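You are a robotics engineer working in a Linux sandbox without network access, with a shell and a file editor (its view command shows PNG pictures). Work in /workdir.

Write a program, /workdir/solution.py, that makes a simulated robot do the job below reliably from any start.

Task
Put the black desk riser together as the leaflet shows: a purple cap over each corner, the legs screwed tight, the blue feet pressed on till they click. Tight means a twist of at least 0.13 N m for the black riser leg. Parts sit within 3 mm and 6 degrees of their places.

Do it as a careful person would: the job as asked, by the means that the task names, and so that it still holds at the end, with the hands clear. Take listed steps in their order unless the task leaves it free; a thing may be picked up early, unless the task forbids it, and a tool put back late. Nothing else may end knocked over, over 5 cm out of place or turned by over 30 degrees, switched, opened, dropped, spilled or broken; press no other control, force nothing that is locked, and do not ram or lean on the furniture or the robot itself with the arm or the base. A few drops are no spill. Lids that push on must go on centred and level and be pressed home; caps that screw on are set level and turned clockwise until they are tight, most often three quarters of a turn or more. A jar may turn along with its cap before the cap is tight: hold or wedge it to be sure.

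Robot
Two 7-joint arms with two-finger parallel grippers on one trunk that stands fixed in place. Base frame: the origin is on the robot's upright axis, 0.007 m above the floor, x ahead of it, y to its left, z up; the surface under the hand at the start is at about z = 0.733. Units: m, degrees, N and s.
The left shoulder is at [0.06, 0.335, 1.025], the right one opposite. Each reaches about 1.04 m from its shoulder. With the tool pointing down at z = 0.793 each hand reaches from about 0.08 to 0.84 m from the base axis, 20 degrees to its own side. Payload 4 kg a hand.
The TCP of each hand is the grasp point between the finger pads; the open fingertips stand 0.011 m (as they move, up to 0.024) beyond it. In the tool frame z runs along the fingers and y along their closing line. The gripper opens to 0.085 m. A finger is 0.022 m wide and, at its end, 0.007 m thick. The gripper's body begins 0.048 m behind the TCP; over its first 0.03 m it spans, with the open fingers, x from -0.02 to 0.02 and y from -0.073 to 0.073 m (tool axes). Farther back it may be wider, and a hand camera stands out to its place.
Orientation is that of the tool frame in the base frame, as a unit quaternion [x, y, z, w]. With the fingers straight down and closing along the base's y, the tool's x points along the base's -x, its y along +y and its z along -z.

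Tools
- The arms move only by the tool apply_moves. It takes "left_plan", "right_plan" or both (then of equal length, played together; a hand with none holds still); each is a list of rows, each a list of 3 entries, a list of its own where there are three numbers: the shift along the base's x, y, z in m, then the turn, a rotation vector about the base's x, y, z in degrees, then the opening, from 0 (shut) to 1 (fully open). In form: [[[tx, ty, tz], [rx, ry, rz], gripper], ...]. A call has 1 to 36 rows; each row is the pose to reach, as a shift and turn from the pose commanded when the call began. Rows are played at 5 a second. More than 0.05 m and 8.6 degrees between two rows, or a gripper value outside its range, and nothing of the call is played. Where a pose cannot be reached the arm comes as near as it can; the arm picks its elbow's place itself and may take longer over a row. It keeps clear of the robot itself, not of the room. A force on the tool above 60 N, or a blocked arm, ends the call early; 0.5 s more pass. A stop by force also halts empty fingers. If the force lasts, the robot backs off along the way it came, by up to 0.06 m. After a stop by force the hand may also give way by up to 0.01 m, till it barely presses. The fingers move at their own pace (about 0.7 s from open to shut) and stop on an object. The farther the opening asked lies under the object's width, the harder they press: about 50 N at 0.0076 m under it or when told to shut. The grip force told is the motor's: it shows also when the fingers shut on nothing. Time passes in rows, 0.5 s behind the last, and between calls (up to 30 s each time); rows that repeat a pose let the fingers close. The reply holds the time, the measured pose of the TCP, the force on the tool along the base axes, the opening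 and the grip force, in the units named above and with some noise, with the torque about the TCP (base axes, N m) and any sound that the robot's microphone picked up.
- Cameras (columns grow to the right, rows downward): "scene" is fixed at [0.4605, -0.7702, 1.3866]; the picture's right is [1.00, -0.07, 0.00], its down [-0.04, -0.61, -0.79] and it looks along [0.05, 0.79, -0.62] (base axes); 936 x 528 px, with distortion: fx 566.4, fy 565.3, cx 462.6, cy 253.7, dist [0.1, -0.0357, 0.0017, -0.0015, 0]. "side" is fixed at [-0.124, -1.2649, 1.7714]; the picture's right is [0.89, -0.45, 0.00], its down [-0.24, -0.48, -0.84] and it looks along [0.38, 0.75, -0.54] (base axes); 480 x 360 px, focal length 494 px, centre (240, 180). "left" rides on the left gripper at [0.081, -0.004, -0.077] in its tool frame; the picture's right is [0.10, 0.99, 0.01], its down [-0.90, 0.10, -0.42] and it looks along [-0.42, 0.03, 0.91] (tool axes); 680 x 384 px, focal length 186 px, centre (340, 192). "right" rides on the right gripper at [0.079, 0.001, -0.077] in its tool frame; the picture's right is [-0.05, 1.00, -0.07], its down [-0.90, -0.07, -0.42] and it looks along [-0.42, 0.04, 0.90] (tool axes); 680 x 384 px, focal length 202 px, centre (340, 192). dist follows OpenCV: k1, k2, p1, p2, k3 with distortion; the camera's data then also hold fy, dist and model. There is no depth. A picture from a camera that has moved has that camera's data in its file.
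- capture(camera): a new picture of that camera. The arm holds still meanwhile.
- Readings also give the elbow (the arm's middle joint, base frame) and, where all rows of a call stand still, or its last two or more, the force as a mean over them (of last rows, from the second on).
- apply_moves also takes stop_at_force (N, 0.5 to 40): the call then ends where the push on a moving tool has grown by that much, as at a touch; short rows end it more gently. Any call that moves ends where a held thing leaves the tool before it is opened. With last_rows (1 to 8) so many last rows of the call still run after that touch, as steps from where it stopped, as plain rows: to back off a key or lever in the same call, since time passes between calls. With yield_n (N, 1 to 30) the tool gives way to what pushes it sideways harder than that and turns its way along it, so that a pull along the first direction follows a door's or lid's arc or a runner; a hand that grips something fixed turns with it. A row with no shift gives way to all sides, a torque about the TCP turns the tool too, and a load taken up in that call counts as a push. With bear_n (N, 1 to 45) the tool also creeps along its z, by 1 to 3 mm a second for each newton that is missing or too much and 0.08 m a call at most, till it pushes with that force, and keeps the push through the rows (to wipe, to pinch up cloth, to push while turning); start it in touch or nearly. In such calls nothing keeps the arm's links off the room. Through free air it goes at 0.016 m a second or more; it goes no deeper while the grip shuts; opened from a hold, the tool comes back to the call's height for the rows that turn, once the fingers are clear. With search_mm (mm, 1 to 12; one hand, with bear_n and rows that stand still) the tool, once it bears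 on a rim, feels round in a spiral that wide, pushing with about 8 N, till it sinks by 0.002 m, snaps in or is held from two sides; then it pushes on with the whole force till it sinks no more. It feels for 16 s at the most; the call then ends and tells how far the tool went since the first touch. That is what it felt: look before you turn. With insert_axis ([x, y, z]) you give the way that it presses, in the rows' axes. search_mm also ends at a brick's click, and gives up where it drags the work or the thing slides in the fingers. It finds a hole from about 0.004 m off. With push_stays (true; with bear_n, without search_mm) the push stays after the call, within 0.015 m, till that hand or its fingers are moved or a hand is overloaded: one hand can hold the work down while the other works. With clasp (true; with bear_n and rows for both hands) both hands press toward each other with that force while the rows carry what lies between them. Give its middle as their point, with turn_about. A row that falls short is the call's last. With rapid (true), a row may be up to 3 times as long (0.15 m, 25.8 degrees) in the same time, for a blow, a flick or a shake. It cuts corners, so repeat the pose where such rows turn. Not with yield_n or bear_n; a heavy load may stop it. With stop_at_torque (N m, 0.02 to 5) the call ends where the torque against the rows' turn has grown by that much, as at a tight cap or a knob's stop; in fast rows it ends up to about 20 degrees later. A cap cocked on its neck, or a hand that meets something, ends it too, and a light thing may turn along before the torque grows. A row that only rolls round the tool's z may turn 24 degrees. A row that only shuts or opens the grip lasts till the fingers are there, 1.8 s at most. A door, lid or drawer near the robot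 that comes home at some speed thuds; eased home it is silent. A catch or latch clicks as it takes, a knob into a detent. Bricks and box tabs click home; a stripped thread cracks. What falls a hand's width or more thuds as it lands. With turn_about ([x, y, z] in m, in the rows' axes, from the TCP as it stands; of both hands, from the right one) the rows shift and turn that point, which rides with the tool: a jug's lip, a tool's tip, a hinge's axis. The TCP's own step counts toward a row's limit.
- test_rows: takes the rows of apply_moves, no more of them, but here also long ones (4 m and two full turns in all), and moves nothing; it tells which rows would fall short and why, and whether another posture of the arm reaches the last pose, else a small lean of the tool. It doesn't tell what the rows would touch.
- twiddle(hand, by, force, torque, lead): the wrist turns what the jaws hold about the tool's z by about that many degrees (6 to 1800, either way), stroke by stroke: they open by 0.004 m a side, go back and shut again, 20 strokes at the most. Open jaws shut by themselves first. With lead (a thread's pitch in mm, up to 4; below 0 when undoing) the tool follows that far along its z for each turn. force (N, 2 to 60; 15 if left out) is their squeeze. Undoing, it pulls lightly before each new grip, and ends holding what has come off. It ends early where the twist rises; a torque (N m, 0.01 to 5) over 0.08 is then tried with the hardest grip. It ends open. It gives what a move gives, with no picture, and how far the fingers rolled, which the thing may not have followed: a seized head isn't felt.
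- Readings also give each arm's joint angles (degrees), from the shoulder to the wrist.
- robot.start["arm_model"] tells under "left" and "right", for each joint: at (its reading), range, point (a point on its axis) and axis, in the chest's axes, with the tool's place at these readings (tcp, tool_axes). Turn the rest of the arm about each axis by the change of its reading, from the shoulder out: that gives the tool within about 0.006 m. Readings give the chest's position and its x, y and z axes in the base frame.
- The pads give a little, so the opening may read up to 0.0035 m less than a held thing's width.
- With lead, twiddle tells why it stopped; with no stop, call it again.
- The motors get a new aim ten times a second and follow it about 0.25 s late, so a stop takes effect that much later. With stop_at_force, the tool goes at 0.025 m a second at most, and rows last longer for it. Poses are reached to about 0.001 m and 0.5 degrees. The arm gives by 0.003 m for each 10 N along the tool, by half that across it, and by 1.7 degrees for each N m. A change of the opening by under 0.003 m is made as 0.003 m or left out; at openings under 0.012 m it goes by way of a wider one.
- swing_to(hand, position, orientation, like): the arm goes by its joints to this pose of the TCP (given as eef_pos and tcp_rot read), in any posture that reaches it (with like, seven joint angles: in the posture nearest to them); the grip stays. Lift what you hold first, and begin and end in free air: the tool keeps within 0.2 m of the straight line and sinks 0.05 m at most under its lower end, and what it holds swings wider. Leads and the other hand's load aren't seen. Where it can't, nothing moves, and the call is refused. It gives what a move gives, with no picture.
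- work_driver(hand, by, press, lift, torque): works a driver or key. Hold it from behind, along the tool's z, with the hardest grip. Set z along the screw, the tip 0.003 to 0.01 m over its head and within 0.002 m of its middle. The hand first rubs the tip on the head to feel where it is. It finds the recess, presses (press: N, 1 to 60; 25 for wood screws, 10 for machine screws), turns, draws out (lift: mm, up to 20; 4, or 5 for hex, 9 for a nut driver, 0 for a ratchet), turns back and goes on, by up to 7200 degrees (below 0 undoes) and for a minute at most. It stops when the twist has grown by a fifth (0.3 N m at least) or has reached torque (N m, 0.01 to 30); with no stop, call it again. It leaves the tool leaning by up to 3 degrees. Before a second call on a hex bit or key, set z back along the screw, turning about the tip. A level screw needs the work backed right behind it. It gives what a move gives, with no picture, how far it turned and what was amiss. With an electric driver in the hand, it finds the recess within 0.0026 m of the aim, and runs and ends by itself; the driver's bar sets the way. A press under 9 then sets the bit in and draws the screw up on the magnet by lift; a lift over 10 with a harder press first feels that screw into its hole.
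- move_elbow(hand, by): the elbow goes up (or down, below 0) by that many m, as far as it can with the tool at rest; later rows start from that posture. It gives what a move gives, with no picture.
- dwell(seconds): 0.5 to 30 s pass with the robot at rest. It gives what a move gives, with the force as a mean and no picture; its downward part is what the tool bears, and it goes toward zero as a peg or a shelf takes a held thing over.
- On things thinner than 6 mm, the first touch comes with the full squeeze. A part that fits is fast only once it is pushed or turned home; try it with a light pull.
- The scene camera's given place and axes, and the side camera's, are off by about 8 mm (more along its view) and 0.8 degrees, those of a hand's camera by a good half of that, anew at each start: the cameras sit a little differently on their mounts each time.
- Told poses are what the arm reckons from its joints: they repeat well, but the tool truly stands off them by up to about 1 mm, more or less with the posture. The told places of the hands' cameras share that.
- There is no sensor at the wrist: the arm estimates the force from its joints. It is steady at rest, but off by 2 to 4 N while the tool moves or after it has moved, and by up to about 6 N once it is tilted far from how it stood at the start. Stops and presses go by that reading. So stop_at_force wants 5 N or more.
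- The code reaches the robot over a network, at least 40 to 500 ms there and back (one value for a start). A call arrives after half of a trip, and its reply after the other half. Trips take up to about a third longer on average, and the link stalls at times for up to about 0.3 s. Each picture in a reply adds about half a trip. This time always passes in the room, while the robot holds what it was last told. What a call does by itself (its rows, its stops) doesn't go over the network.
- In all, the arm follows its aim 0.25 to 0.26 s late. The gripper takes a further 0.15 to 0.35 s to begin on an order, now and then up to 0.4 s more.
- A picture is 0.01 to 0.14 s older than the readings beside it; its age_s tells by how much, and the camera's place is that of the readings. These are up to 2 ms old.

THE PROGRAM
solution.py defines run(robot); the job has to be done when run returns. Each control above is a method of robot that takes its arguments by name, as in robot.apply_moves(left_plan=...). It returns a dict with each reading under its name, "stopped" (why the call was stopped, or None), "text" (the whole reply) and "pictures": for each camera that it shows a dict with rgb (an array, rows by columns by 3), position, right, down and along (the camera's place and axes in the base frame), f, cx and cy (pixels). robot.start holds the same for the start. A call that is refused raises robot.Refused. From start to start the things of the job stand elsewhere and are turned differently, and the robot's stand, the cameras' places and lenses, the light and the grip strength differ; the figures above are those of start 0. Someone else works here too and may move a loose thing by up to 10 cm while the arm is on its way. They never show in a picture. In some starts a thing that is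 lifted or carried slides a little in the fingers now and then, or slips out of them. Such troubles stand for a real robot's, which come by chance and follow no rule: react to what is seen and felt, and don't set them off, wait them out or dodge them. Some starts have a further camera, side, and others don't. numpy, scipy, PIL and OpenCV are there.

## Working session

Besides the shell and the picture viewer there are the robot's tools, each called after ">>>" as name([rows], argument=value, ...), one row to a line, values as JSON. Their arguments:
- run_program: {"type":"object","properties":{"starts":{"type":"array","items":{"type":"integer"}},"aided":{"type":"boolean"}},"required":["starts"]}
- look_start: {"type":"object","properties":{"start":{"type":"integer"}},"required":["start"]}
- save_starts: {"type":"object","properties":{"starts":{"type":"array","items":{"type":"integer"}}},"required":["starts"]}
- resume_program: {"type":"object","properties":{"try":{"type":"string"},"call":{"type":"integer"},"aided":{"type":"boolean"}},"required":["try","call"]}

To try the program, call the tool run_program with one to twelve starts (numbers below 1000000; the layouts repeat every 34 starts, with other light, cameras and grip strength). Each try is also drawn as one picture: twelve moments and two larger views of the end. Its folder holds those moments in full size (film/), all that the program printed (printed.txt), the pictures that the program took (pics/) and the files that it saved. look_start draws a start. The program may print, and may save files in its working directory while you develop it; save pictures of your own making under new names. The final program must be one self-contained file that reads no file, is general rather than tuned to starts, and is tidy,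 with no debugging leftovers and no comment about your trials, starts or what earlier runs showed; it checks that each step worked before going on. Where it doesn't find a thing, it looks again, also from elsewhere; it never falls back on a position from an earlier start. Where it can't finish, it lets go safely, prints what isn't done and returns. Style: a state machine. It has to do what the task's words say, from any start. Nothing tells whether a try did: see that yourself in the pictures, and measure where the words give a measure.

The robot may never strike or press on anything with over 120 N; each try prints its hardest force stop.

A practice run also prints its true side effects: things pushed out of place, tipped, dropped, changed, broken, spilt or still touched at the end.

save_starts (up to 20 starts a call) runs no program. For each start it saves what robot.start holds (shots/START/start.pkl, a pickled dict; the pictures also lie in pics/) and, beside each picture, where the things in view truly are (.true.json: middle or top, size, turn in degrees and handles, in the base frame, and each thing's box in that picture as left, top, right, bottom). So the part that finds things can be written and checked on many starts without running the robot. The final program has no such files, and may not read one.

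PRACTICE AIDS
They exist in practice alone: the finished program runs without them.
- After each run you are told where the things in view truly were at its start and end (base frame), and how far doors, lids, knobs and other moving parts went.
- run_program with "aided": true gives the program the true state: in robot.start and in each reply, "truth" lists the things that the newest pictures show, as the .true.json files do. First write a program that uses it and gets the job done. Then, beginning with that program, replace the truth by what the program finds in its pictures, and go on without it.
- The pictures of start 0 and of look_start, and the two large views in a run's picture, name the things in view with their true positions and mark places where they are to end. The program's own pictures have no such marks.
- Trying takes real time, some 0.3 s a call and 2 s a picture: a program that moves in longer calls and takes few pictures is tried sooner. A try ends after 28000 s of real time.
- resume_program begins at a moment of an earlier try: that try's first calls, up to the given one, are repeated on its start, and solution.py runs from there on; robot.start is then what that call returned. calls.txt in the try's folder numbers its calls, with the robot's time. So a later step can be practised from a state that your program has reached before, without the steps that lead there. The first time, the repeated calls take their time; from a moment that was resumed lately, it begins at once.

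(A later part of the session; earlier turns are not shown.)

>>> run_program(starts=[9182,9184,9185,9186,9188,9193,9195,9196,9198,9207,9208,9212])

```text
start 9182: the program ran to its end; ended at 1377 s after 811 calls; force stops 0; side effects: none; picture: runs/040_start9182/film.png
truly, at the start (base frame, m): black riser top middle [0.619, -0.001, 0.759], turned -93.0 degrees; purple corner cap middle [0.587, 0.426, 0.761], turned -162.0 degrees; purple corner cap middle [0.461, 0.064, 0.761], turned -82.0 degrees; purple corner cap middle [0.77, 0.226, 0.766], turned 170.0 degrees; purple corner cap middle [0.672, 0.267, 0.77], turned -58.0 degrees; black riser leg middle [0.666, -0.298, 0.816], turned 157.0 degrees; blue foot middle [0.459, 0.36, 0.759], turned -30.0 degrees; black riser leg middle [0.636, -0.401, 0.816], turned 18.0 degrees; blue foot middle [0.702, 0.363, 0.768], turned 38.0 degrees; black riser leg middle [0.59, -0.246, 0.816], turned 146.0 degrees; blue foot middle [0.464, -0.115, 0.759], turned 65.0 degrees; black riser leg middle [0.562, -0.352, 0.816], turned 40.0 degrees; blue foot middle [0.462, -0.436, 0.759], turned 62.0 degrees; corner cap board middle [0.617, 0.278, 0.761], turned -93.0 degrees; leg board middle [0.583, -0.319, 0.756], turned -102.0 degrees
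truly, at the end (base frame, m): black riser top middle [0.625, 0.006, 0.759], turned -96.0 degrees; purple corner cap middle [0.532, -0.118, 0.762], turned 175.0 degrees; purple corner cap middle [0.558, 0.146, 0.762], turned 85.0 degrees; purple corner cap middle [0.692, -0.134, 0.762], turned -95.0 degrees; purple corner cap middle [0.718, 0.131, 0.762], turned -6.0 degrees; black riser leg middle [0.712, 0.126, 0.822], turned -76.0 degrees; blue foot middle [0.562, 0.141, 0.875], turned -126.0 degrees; black riser leg middle [0.562, 0.141, 0.822], turned 115.0 degrees; blue foot middle [0.538, -0.113, 0.875], turned 31.0 degrees; black riser leg middle [0.538, -0.113, 0.822], turned -103.0 degrees; blue foot middle [0.712, 0.126, 0.875], turned 108.0 degrees; black riser leg middle [0.687, -0.128, 0.822], turned 80.0 degrees; blue foot middle [0.687, -0.128, 0.875], turned 146.0 degrees
pick_up: the cap is not between the fingers
The cap slipped out of the fingers.
The riser is assembled.

start 9184: the program ran to its end; ended at 1620 s after 925 calls; force stops 0; side effects: none; picture: runs/040_start9184/film.png
truly, at the start (base frame, m): black riser top middle [0.543, 0.079, 0.742], turned -90.0 degrees; purple corner cap middle [0.533, 0.377, 0.753], turned -129.0 degrees; purple corner cap middle [0.33, 0.213, 0.744], turned 0.0 degrees; purple corner cap middle [0.49, 0.518, 0.744], turned -64.0 degrees; purple corner cap middle [0.594, 0.319, 0.753], turned 95.0 degrees; black riser leg middle [0.602, -0.183, 0.793], turned -31.0 degrees; blue foot middle [0.37, 0.512, 0.742], turned 105.0 degrees; black riser leg middle [0.653, -0.25, 0.793], turned -130.0 degrees; blue foot middle [0.708, 0.371, 0.742], turned 138.0 degrees; black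 riser leg middle [0.547, -0.157, 0.793], turned -6.0 degrees; blue foot middle [0.53, -0.319, 0.751], turned -70.0 degrees; black riser leg middle [0.57, -0.252, 0.793], turned -105.0 degrees; blue foot middle [0.467, -0.262, 0.751], turned -67.0 degrees; corner cap board middle [0.465, 0.356, 0.746], turned -72.0 degrees; leg board middle [0.566, -0.224, 0.74], turned -79.0 degrees
truly, at the end (base frame, m): black riser top middle [0.542, 0.089, 0.742], turned -92.0 degrees; purple corner cap middle [0.465, -0.025, 0.745], turned 177.0 degrees; purple corner cap middle [0.475, 0.209, 0.745], turned 88.0 degrees; purple corner cap middle [0.608, -0.032, 0.745], turned -92.0 degrees; purple corner cap middle [0.617, 0.203, 0.745], turned -3.0 degrees; black riser leg middle [0.48, 0.205, 0.799], turned -98.0 degrees; blue foot middle [0.604, -0.027, 0.846], turned 13.0 degrees; black riser leg middle [0.613, 0.199, 0.799], turned 148.0 degrees; blue foot middle [0.613, 0.199, 0.845], turned 15.0 degrees; black riser leg middle [0.604, -0.027, 0.799], turned 157.0 degrees; blue foot middle [0.48, 0.205, 0.845], turned 19.0 degrees; black riser leg middle [0.47, -0.021, 0.799], turned 130.0 degrees; blue foot middle [0.47, -0.021, 0.846], turned -70.0 degrees; corner cap board middle [0.465, 0.356, 0.746], turned -72.0 degrees
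carry: the right arm was stopped in row 9 (right hand): the held thing left the tool; the commanded pose is now the measured one
The foot slipped out of the fingers.
carry: the right arm was stopped in row 4 (right hand): the held thing left the tool; the commanded pose is now the measured one
The foot slipped out of the fingers.
carry: the right arm was stopped in row 8 (right hand): the held thing left the tool; the commanded pose is now the measured one
The foot slipped out of the fingers.
The riser is assembled.

start 9185: the program ran to its end; ended at 1551 s after 892 calls; force stops 0; side effects: none; picture: runs/040_start9185/film.png
truly, at the start (base frame, m): black riser top middle [0.565, -0.172, 0.749], turned -113.0 degrees; purple corner cap middle [0.512, 0.142, 0.755], turned 50.0 degrees; purple corner cap middle [0.421, -0.013, 0.751], turned -52.0 degrees; purple corner cap middle [0.768, 0.049, 0.755], turned 173.0 degrees; purple corner cap middle [0.777, 0.259, 0.751], turned -162.0 degrees; black riser leg middle [0.586, -0.433, 0.803], turned 97.0 degrees; blue foot middle [0.626, 0.219, 0.758], turned 91.0 degrees; black riser leg middle [0.505, -0.552, 0.803], turned -42.0 degrees; blue foot middle [0.813, 0.113, 0.749], turned 152.0 degrees; black riser leg middle [0.499, -0.387, 0.803], turned -146.0 degrees; blue foot middle [0.613, -0.555, 0.749], turned 127.0 degrees; black riser leg middle [0.428, -0.509, 0.803], turned 50.0 degrees; blue foot middle [0.379, -0.282, 0.749], turned -119.0 degrees; corner cap board middle [0.637, 0.151, 0.751], turned -96.0 degrees; leg board middle [0.479, -0.46, 0.746], turned -120.0 degrees
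truly, at the end (base frame, m): black riser top middle [0.57, -0.176, 0.749], turned -116.0 degrees; purple corner cap middle [0.557, -0.029, 0.752], turned 64.0 degrees; purple corner cap middle [0.693, -0.097, 0.752], turned -26.0 degrees; purple corner cap middle [0.446, -0.254, 0.752], turned 153.0 degrees; purple corner cap middle [0.582, -0.322, 0.752], turned -115.0 degrees; black riser leg middle [0.453, -0.252, 0.809], turned 105.0 degrees; blue foot middle [0.559, -0.036, 0.859], turned -25.0 degrees; black riser leg middle [0.559, -0.036, 0.809], turned -53.0 degrees; blue foot middle [0.453, -0.252, 0.859], turned 126.0 degrees; black riser leg middle [0.58, -0.315, 0.809], turned 147.0 degrees; blue foot middle [0.58, -0.315, 0.859], turned -159.0 degrees; black riser leg middle [0.687, -0.099, 0.809], turned 26.0 degrees; blue foot middle [0.687, -0.099, 0.859], turned 125.0 degrees; leg board middle [0.479, -0.46, 0.746], turned -120.0 degrees
align: the cap is not between the fingers
The cap slipped out of the fingers.
carry: the right arm was stopped in row 5 (right hand): the held thing left the tool; the commanded pose is now the measured one
The foot slipped out of the fingers.
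The riser is assembled.

start 9186: the program ran to its end; ended at 1354 s after 808 calls; force stops 0; side effects: none; picture: runs/040_start9186/film.png
truly, at the start (base frame, m): black riser top middle [0.607, 0.108, 0.75], turned -67.0 degrees; purple corner cap middle [0.62, 0.521, 0.761], turned 57.0 degrees; purple corner cap middle [0.435, 0.318, 0.761], turned -109.0 degrees; purple corner cap middle [0.359, 0.416, 0.756], turned 171.0 degrees; purple corner cap middle [0.463, 0.51, 0.761], turned -139.0 degrees; black riser leg middle [0.661, -0.091, 0.802], turned -43.0 degrees; blue foot middle [0.475, 0.575, 0.75], turned -70.0 degrees; black riser leg middle [0.699, -0.213, 0.802], turned 115.0 degrees; blue foot middle [0.527, 0.348, 0.759], turned -172.0 degrees; black riser leg middle [0.61, -0.137, 0.802], turned -159.0 degrees; blue foot middle [0.619, -0.093, 0.759], turned 83.0 degrees; black riser leg middle [0.636, -0.207, 0.802], turned -114.0 degrees; blue foot middle [0.648, -0.314, 0.75], turned -42.0 degrees; corner cap board middle [0.521, 0.419, 0.752], turned -80.0 degrees; leg board middle [0.625, -0.183, 0.748], turned -66.0 degrees
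truly, at the end (base frame, m): black riser top middle [0.605, 0.107, 0.75], turned -67.0 degrees; purple corner cap middle [0.585, -0.033, 0.753], turned -158.0 degrees; purple corner cap middle [0.72, 0.025, 0.753], turned -67.0 degrees; purple corner cap middle [0.49, 0.191, 0.753], turned 113.0 degrees; purple corner cap middle [0.626, 0.248, 0.753], turned 22.0 degrees; black riser leg middle [0.496, 0.188, 0.808], turned -83.0 degrees; blue foot middle [0.496, 0.188, 0.857], turned -137.0 degrees; black riser leg middle [0.623, 0.242, 0.808], turned 76.0 degrees; blue foot middle [0.623, 0.242, 0.857], turned -150.0 degrees; black riser leg middle [0.714, 0.027, 0.808], turned 136.0 degrees; blue foot middle [0.714, 0.027, 0.857], turned -29.0 degrees; black riser leg middle [0.588, -0.027, 0.808], turned -136.0 degrees; blue foot middle [0.588, -0.027, 0.857], turned -34.0 degrees; corner cap board middle [0.521, 0.419, 0.752], turned -80.0 degrees
carry: the left arm was stopped in row 9 (left hand): the held thing left the tool; the commanded pose is now the measured one
The cap slipped out of the fingers.
The riser is assembled.

start 9188: the program ran to its end; ended at 1301 s after 775 calls; force stops 0; side effects: none; picture: runs/040_start9188/film.png
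truly, at the start (base frame, m): black riser top middle [0.625, -0.054, 0.75], turned -78.0 degrees; purple corner cap middle [0.472, 0.256, 0.762], turned -58.0 degrees; purple corner cap middle [0.74, 0.318, 0.752], turned -4.0 degrees; purple corner cap middle [0.732, 0.201, 0.752], turned 160.0 degrees; purple corner cap middle [0.585, 0.295, 0.761], turned 16.0 degrees; black riser leg middle [0.651, -0.281, 0.803], turned -94.0 degrees; blue foot middle [0.44, 0.308, 0.758], turned -80.0 degrees; black riser leg middle [0.674, -0.392, 0.803], turned 24.0 degrees; blue foot middle [0.738, 0.104, 0.75], turned -136.0 degrees; black riser leg middle [0.572, -0.301, 0.803], turned -96.0 degrees; blue foot middle [0.504, -0.491, 0.75], turned 28.0 degrees; black riser leg middle [0.582, -0.398, 0.803], turned 46.0 degrees; blue foot middle [0.561, -0.453, 0.759], turned 148.0 degrees; corner cap board middle [0.556, 0.225, 0.752], turned -78.0 degrees; leg board middle [0.609, -0.347, 0.747], turned -76.0 degrees
truly, at the end (base frame, m): black riser top middle [0.628, -0.056, 0.75], turned -79.0 degrees; purple corner cap middle [0.533, 0.05, 0.753], turned 100.0 degrees; purple corner cap middle [0.577, -0.189, 0.753], turned -170.0 degrees; purple corner cap middle [0.723, -0.162, 0.753], turned -77.0 degrees; purple corner cap middle [0.678, 0.077, 0.753], turned 10.0 degrees; black riser leg middle [0.581, -0.184, 0.808], turned 156.0 degrees; blue foot middle [0.674, 0.073, 0.857], turned 6.0 degrees; black riser leg middle [0.674, 0.073, 0.808], turned -100.0 degrees; blue foot middle [0.717, -0.158, 0.857], turned 163.0 degrees; black riser leg middle [0.538, 0.047, 0.808], turned -142.0 degrees; blue foot middle [0.538, 0.047, 0.857], turned 129.0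 degrees; black riser leg middle [0.717, -0.158, 0.808], turned -138.0 degrees; blue foot middle [0.581, -0.184, 0.857], turned 160.0 degrees
A foot is not where it was.
The riser is assembled.

start 9193: the program ran to its end; ended at 1508 s after 786 calls; force stops 0; side effects: none; picture: runs/040_start9193/film.png
truly, at the start (base frame, m): black riser top middle [0.629, -0.063, 0.757], turned -95.0 degrees; purple corner cap middle [0.52, 0.357, 0.764], turned -7.0 degrees; purple corner cap middle [0.462, 0.021, 0.76], turned 88.0 degrees; purple corner cap middle [0.693, 0.381, 0.764], turned -87.0 degrees; purple corner cap middle [0.43, 0.182, 0.76], turned -64.0 degrees; black riser leg middle [0.682, -0.31, 0.809], turned 167.0 degrees; blue foot middle [0.725, 0.247, 0.766], turned 118.0 degrees; black riser leg middle [0.687, -0.409, 0.809], turned -28.0 degrees; blue foot middle [0.76, -0.05, 0.758], turned 124.0 degrees; black riser leg middle [0.595, -0.307, 0.809], turned 16.0 degrees; blue foot middle [0.745, -0.343, 0.766], turned -114.0 degrees; black riser leg middle [0.612, -0.4, 0.809], turned -178.0 degrees; blue foot middle [0.443, -0.191, 0.758], turned 177.0 degrees; corner cap board middle [0.605, 0.257, 0.76], turned -95.0 degrees; leg board middle [0.62, -0.353, 0.755], turned -106.0 degrees
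truly, at the end (base frame, m): black riser top middle [0.624, -0.054, 0.757], turned -95.0 degrees; purple corner cap middle [0.562, 0.072, 0.761], turned 84.0 degrees; purple corner cap middle [0.541, -0.167, 0.761], turned 175.0 degrees; purple corner cap middle [0.685, -0.18, 0.761], turned -94.0 degrees; purple corner cap middle [0.706, 0.059, 0.761], turned -5.0 degrees; black riser leg middle [0.546, -0.162, 0.815], turned 83.0 degrees; blue foot middle [0.702, 0.054, 0.862], turned -172.0 degrees; black riser leg middle [0.702, 0.054, 0.815], turned -125.0 degrees; blue foot middle [0.546, -0.162, 0.862], turned 104.0 degrees; black riser leg middle [0.681, -0.175, 0.815], turned -157.0 degrees; blue foot middle [0.567, 0.067, 0.862], turned -29.0 degrees; black riser leg middle [0.567, 0.067, 0.815], turned 84.0 degrees; blue foot middle [0.681, -0.175, 0.862], turned -159.0 degrees
A cap is not where it was.
The riser is assembled.

start 9195: the program ran to its end; ended at 1357 s after 818 calls; force stops 0; side effects: none; picture: runs/040_start9195/film.png
truly, at the start (base frame, m): black riser top middle [0.547, -0.164, 0.743], turned -85.0 degrees; purple corner cap middle [0.527, 0.27, 0.745], turned 37.0 degrees; purple corner cap middle [0.525, 0.092, 0.758], turned 4.0 degrees; purple corner cap middle [0.652, 0.045, 0.755], turned 35.0 degrees; purple corner cap middle [0.418, 0.082, 0.745], turned -46.0 degrees; black riser leg middle [0.525, -0.415, 0.796], turned 57.0 degrees; blue foot middle [0.442, 0.176, 0.743], turned 166.0 degrees; black riser leg middle [0.508, -0.523, 0.796], turned -175.0 degrees; blue foot middle [0.793, 0.055, 0.743], turned 133.0 degrees; black riser leg middle [0.474, -0.41, 0.796], turned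 29.0 degrees; blue foot middle [0.358, -0.216, 0.743], turned 124.0 degrees; black riser leg middle [0.462, -0.491, 0.796], turned -26.0 degrees; blue foot middle [0.663, -0.442, 0.743], turned 168.0 degrees; leg board middle [0.465, -0.45, 0.74], turned -104.0 degrees; corner cap board middle [0.6, 0.132, 0.747], turned -96.0 degrees; riser leaflet middle [0.805, -0.203, 0.864], turned -100.0 degrees
truly, at the end (base frame, m): black riser top middle [0.55, -0.163, 0.743], turned -87.0 degrees; purple corner cap middle [0.618, -0.037, 0.746], turned 3.0 degrees; purple corner cap middle [0.632, -0.282, 0.746], turned -87.0 degrees; purple corner cap middle [0.482, -0.291, 0.746], turned -177.0 degrees; purple corner cap middle [0.469, -0.045, 0.746], turned 93.0 degrees; black riser leg middle [0.474, -0.049, 0.802], turned -70.0 degrees; blue foot middle [0.614, -0.042, 0.851], turned -101.0 degrees; black riser leg middle [0.487, -0.285, 0.802], turned -107.0 degrees; blue foot middle [0.487, -0.285, 0.851], turned 76.0 degrees; black riser leg middle [0.626, -0.278, 0.802], turned 97.0 degrees; blue foot middle [0.626, -0.278, 0.851], turned -143.0 degrees; black riser leg middle [0.614, -0.042, 0.802], turned 117.0 degrees; blue foot middle [0.474, -0.049, 0.851], turned 22.0 degrees; leg board middle [0.465, -0.45, 0.74], turned -104.0 degrees
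carry: the right arm was stopped in row 6 (right hand): the held thing left the tool; the commanded pose is now the measured one
The cap slipped out of the fingers.
The riser is assembled.

start 9196: the program ran to its end; ended at 1281 s after 786 calls; force stops 0; side effects: none; picture: runs/040_start9196/film.png
truly, at the start (base frame, m): black riser top middle [0.54, 0.129, 0.758], turned -73.0 degrees; purple corner cap middle [0.455, 0.565, 0.761], turned -21.0 degrees; purple corner cap middle [0.334, 0.143, 0.761], turned 127.0 degrees; purple corner cap middle [0.269, 0.452, 0.758], turned 85.0 degrees; purple corner cap middle [0.613, 0.403, 0.761], turned -68.0 degrees; black riser leg middle [0.579, -0.105, 0.814], turned -103.0 degrees; blue foot middle [0.368, 0.554, 0.759], turned 69.0 degrees; black riser leg middle [0.589, -0.19, 0.814], turned 176.0 degrees; blue foot middle [0.288, 0.367, 0.76], turned 94.0 degrees; black riser leg middle [0.513, -0.113, 0.814], turned -94.0 degrees; blue foot middle [0.493, -0.238, 0.768], turned 44.0 degrees; black riser leg middle [0.531, -0.189, 0.814], turned 133.0 degrees; blue foot middle [0.37, -0.06, 0.759], turned -39.0 degrees; corner cap board middle [0.441, 0.416, 0.762], turned -83.0 degrees; leg board middle [0.532, -0.161, 0.756], turned -80.0 degrees
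truly, at the end (base frame, m): black riser top middle [0.537, 0.131, 0.758], turned -73.0 degrees; purple corner cap middle [0.502, -0.014, 0.762], turned -163.0 degrees; purple corner cap middle [0.425, 0.231, 0.762], turned 107.0 degrees; purple corner cap middle [0.574, 0.276, 0.762], turned 17.0 degrees; purple corner cap middle [0.649, 0.032, 0.762], turned -73.0 degrees; black riser leg middle [0.57, 0.271, 0.82], turned 6.0 degrees; blue foot middle [0.643, 0.035, 0.871], turned -4.0 degrees; black riser leg middle [0.431, 0.227, 0.82], turned -63.0 degrees; blue foot middle [0.57, 0.271, 0.871], turned -81.0 degrees; black riser leg middle [0.643, 0.035, 0.82], turned -73.0 degrees; blue foot middle [0.505, -0.008, 0.871], turned 62.0 degrees; black riser leg middle [0.505, -0.008, 0.82], turned -88.0 degrees; blue foot middle [0.431, 0.227, 0.871], turned -111.0 degrees; corner cap board middle [0.441, 0.416, 0.762], turned -83.0 degrees
The riser is assembled.

start 9198: the program ran to its end; ended at 1228 s after 752 calls; force stops 0; side effects: none; picture: runs/040_start9198/film.png
truly, at the start (base frame, m): black riser top middle [0.597, 0.02, 0.742], turned -91.0 degrees; purple corner cap middle [0.523, 0.421, 0.749], turned -152.0 degrees; purple corner cap middle [0.472, 0.277, 0.749], turned 26.0 degrees; purple corner cap middle [0.765, 0.362, 0.753], turned -52.0 degrees; purple corner cap middle [0.64, 0.259, 0.754], turned -135.0 degrees; black riser leg middle [0.671, -0.258, 0.8], turned -156.0 degrees; blue foot middle [0.772, 0.172, 0.743], turned 46.0 degrees; black riser leg middle [0.657, -0.354, 0.8], turned -77.0 degrees; blue foot middle [0.616, 0.445, 0.743], turned -114.0 degrees; black riser leg middle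 [0.555, -0.222, 0.8], turned -52.0 degrees; blue foot middle [0.58, -0.414, 0.743], turned 46.0 degrees; black riser leg middle [0.569, -0.351, 0.8], turned 91.0 degrees; blue foot middle [0.397, -0.278, 0.743], turned -50.0 degrees; leg board middle [0.584, -0.275, 0.74], turned -96.0 degrees; corner cap board middle [0.629, 0.314, 0.744], turned -95.0 degrees
truly, at the end (base frame, m): black riser top middle [0.602, 0.022, 0.742], turned -92.0 degrees; purple corner cap middle [0.687, 0.151, 0.746], turned -3.0 degrees; purple corner cap middle [0.527, 0.157, 0.746], turned 88.0 degrees; purple corner cap middle [0.677, -0.113, 0.746], turned -92.0 degrees; purple corner cap middle [0.517, -0.107, 0.746], turned 177.0 degrees; black riser leg middle [0.681, 0.146, 0.806], turned -140.0 degrees; blue foot middle [0.531, 0.151, 0.859], turned -16.0 degrees; black riser leg middle [0.531, 0.151, 0.806], turned 46.0 degrees; blue foot middle [0.681, 0.146, 0.859], turned -116.0 degrees; black riser leg middle [0.672, -0.108, 0.806], turned -91.0 degrees; blue foot middle [0.672, -0.108, 0.859], turned 133.0 degrees; black riser leg middle [0.522, -0.103, 0.806], turned 123.0 degrees; blue foot middle [0.522, -0.103, 0.859], turned -53.0 degrees
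The riser is assembled.

start 9207: the program ran to its end; ended at 1275 s after 784 calls; force stops 0; side effects: none; picture: runs/040_start9207/film.png
truly, at the start (base frame, m): black riser top middle [0.513, 0.148, 0.744], turned -81.0 degrees; purple corner cap middle [0.345, 0.451, 0.751], turned 22.0 degrees; purple corner cap middle [0.306, 0.34, 0.742], turned -140.0 degrees; purple corner cap middle [0.644, 0.51, 0.751], turned -2.0 degrees; purple corner cap middle [0.571, 0.418, 0.756], turned 12.0 degrees; black riser leg middle [0.627, -0.088, 0.803], turned -115.0 degrees; blue foot middle [0.628, 0.427, 0.754], turned 90.0 degrees; black riser leg middle [0.654, -0.19, 0.803], turned 170.0 degrees; blue foot middle [0.482, 0.542, 0.754], turned -25.0 degrees; black riser leg middle [0.533, -0.139, 0.803], turned 171.0 degrees; blue foot middle [0.68, -0.053, 0.754], turned -7.0 degrees; black riser leg middle [0.569, -0.245, 0.803], turned 96.0 degrees; blue foot middle [0.429, -0.298, 0.744], turned -106.0 degrees; leg board middle [0.577, -0.177, 0.741], turned -74.0 degrees; corner cap board middle [0.497, 0.456, 0.747], turned -97.0 degrees
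truly, at the end (base frame, m): black riser top middle [0.51, 0.148, 0.744], turned -83.0 degrees; purple corner cap middle [0.575, 0.292, 0.748], turned 7.0 degrees; purple corner cap middle [0.412, 0.273, 0.748], turned 97.0 degrees; purple corner cap middle [0.608, 0.025, 0.748], turned -83.0 degrees; purple corner cap middle [0.445, 0.004, 0.748], turned -173.0 degrees; black riser leg middle [0.57, 0.287, 0.809], turned -7.0 degrees; blue foot middle [0.57, 0.287, 0.863], turned 96.0 degrees; black riser leg middle [0.418, 0.268, 0.809], turned -19.0 degrees; blue foot middle [0.602, 0.028, 0.863], turned -108.0 degrees; black riser leg middle [0.602, 0.028, 0.809], turned -154.0 degrees; blue foot middle [0.45, 0.01, 0.863], turned 45.0 degrees; black riser leg middle [0.45, 0.01, 0.809], turned 161.0 degrees; blue foot middle [0.418, 0.268, 0.863], turned 67.0 degrees; corner cap board middle [0.497, 0.456, 0.747], turned -97.0 degrees
A cap is not where it was.
The riser is assembled.

start 9208: the program ran to its end; ended at 1354 s after 800 calls; force stops 0; side effects: none; picture: runs/040_start9208/film.png
truly, at the start (base frame, m): black riser top middle [0.635, 0.075, 0.753], turned -82.0 degrees; purple corner cap middle [0.564, 0.361, 0.765], turned -162.0 degrees; purple corner cap middle [0.788, 0.393, 0.761], turned -16.0 degrees; purple corner cap middle [0.615, 0.479, 0.759], turned -86.0 degrees; purple corner cap middle [0.711, 0.493, 0.76], turned 83.0 degrees; black riser leg middle [0.721, -0.16, 0.811], turned 162.0 degrees; blue foot middle [0.769, 0.308, 0.763], turned -113.0 degrees; black riser leg middle [0.721, -0.267, 0.811], turned 178.0 degrees; blue foot middle [0.703, 0.343, 0.763], turned -114.0 degrees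; black riser leg middle [0.641, -0.177, 0.811], turned -71.0 degrees; blue foot middle [0.805, -0.24, 0.754], turned -93.0 degrees; black riser leg middle [0.639, -0.268, 0.811], turned 62.0 degrees; blue foot middle [0.802, -0.136, 0.754], turned 62.0 degrees; corner cap board middle [0.632, 0.373, 0.755], turned -78.0 degrees
truly, at the end (base frame, m): black riser top middle [0.636, 0.073, 0.753], turned -83.0 degrees; purple corner cap middle [0.541, 0.195, 0.757], turned 98.0 degrees; purple corner cap middle [0.731, -0.049, 0.757], turned -85.0 degrees; purple corner cap middle [0.572, -0.068, 0.757], turned -174.0 degrees; purple corner cap middle [0.7, 0.214, 0.757], turned 7.0 degrees; black riser leg middle [0.696, 0.209, 0.817], turned 74.0 degrees; blue foot middle [0.577, -0.062, 0.87], turned -106.0 degrees; black riser leg middle [0.547, 0.191, 0.817], turned 77.0 degrees; blue foot middle [0.696, 0.209, 0.87], turned -107.0 degrees; black riser leg middle [0.577, -0.062, 0.817], turned 173.0 degrees; blue foot middle [0.547, 0.191, 0.87], turned -72.0 degrees; black riser leg middle [0.726, -0.044, 0.817], turned -68.0 degrees; blue foot middle [0.726, -0.044, 0.87], turned 55.0 degrees
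A cap is not where it was.
The riser is assembled.

start 9212: the program ran to its end; ended at 1291 s after 776 calls; force stops 0; side effects: none; picture: runs/040_start9212/film.png
truly, at the start (base frame, m): black riser top middle [0.617, -0.147, 0.745], turned -94.0 degrees; purple corner cap middle [0.721, 0.045, 0.752], turned 154.0 degrees; purple corner cap middle [0.502, 0.175, 0.751], turned 73.0 degrees; purple corner cap middle [0.668, 0.175, 0.757], turned 106.0 degrees; purple corner cap middle [0.577, 0.273, 0.747], turned -62.0 degrees; black riser leg middle [0.663, -0.388, 0.799], turned 144.0 degrees; blue foot middle [0.607, 0.042, 0.754], turned 9.0 degrees; black riser leg middle [0.646, -0.524, 0.799], turned 122.0 degrees; blue foot middle [0.734, 0.27, 0.745], turned -134.0 degrees; black riser leg middle [0.566, -0.391, 0.799], turned -30.0 degrees; blue foot middle [0.741, -0.374, 0.746], turned -89.0 degrees; black riser leg middle [0.584, -0.501, 0.799], turned 116.0 degrees; blue foot middle [0.429, -0.295, 0.745], turned -62.0 degrees; leg board middle [0.582, -0.455, 0.743], turned -92.0 degrees; corner cap board middle [0.66, 0.124, 0.747], turned -94.0 degrees
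truly, at the end (base frame, m): black riser top middle [0.623, -0.146, 0.745], turned -95.0 degrees; purple corner cap middle [0.689, -0.277, 0.748], turned -95.0 degrees; purple corner cap middle [0.557, -0.015, 0.748], turned 86.0 degrees; purple corner cap middle [0.537, -0.264, 0.748], turned 175.0 degrees; purple corner cap middle [0.708, -0.027, 0.748], turned -5.0 degrees; black riser leg middle [0.543, -0.26, 0.805], turned 8.0 degrees; blue foot middle [0.562, -0.02, 0.855], turned -86.0 degrees; black riser leg middle [0.704, -0.031, 0.805], turned -24.0 degrees; blue foot middle [0.704, -0.031, 0.855], turned -154.0 degrees; black riser leg middle [0.684, -0.271, 0.805], turned 106.0 degrees; blue foot middle [0.543, -0.26, 0.855], turned 134.0 degrees; black riser leg middle [0.562, -0.02, 0.805], turned -31.0 degrees; blue foot middle [0.684, -0.271, 0.855], turned 83.0 degrees
The riser is assembled.
```

```bash
cd /workdir && cmp solution.py runs/040_start9182/solution.py && echo same; python3 - <<'E'
import cv2,glob,numpy as np
ims=[]
for d in sorted(glob.glob('runs/040_start*')):
    im=cv2.imread(d+'/film.png')[410:590,960:1280].copy(); im=cv2.resize(im,None,fx=1.25,fy=1.25,interpolation=cv2.INTER_CUBIC)
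    cv2.putText(im,d[-4:],(340,215),0,.6,(0,255,255),2); ims.append(im)
cv2.imwrite('/tmp/ends.png',np.vstack([np.hstack(ims[i:i+4]) for i in (0,4,8)]))
E
grep -c "slipped out" runs/040_*/printed.txt | grep -v ":0"; grep -c "not where" runs/040_*/printed.txt | grep -v ":0"
```

```text
same
runs/040_start9182/printed.txt:1
runs/040_start9184/printed.txt:3
runs/040_start9185/printed.txt:2
runs/040_start9186/printed.txt:1
runs/040_start9195/printed.txt:1
runs/040_start9188/printed.txt:1
runs/040_start9193/printed.txt:1
runs/040_start9207/printed.txt:1
runs/040_start9208/printed.txt:1
```

View /tmp/ends.png

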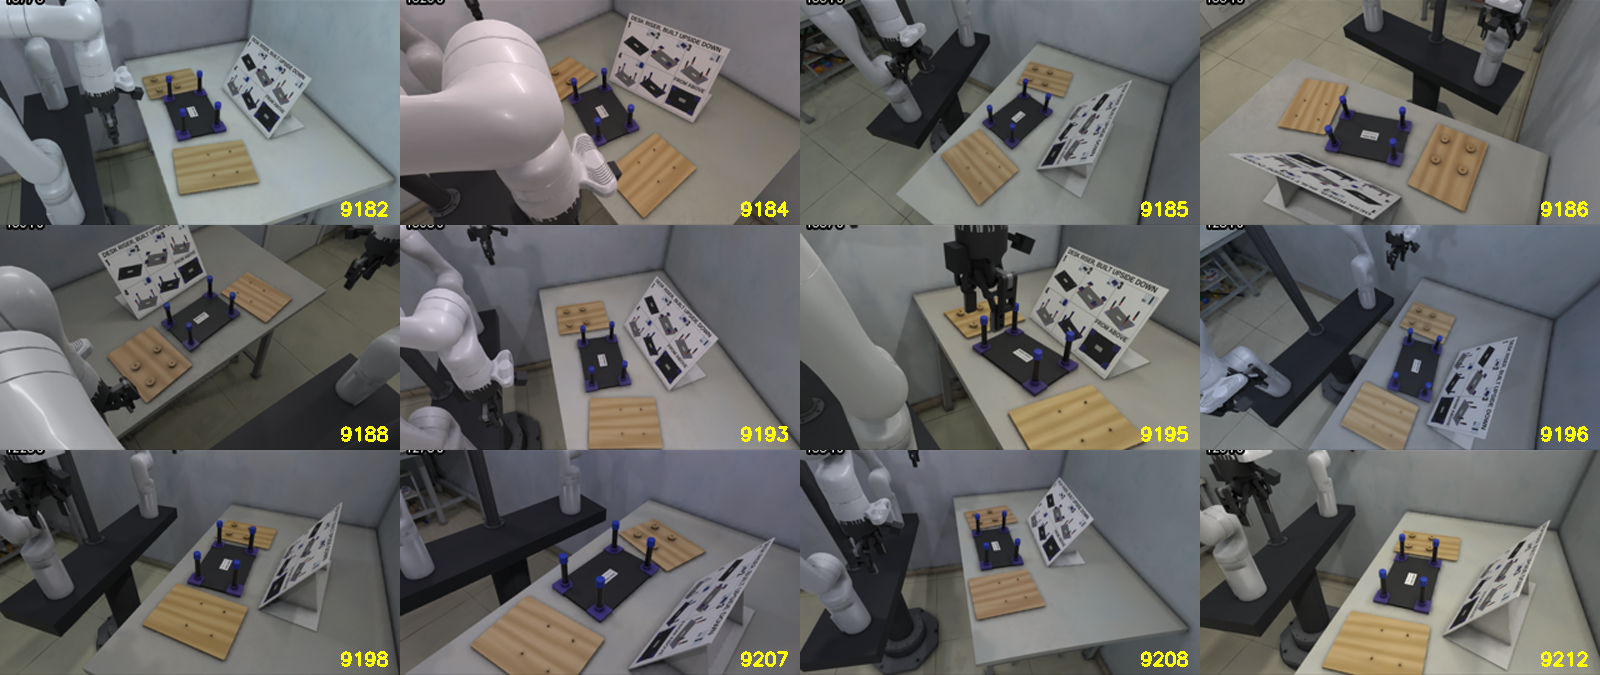

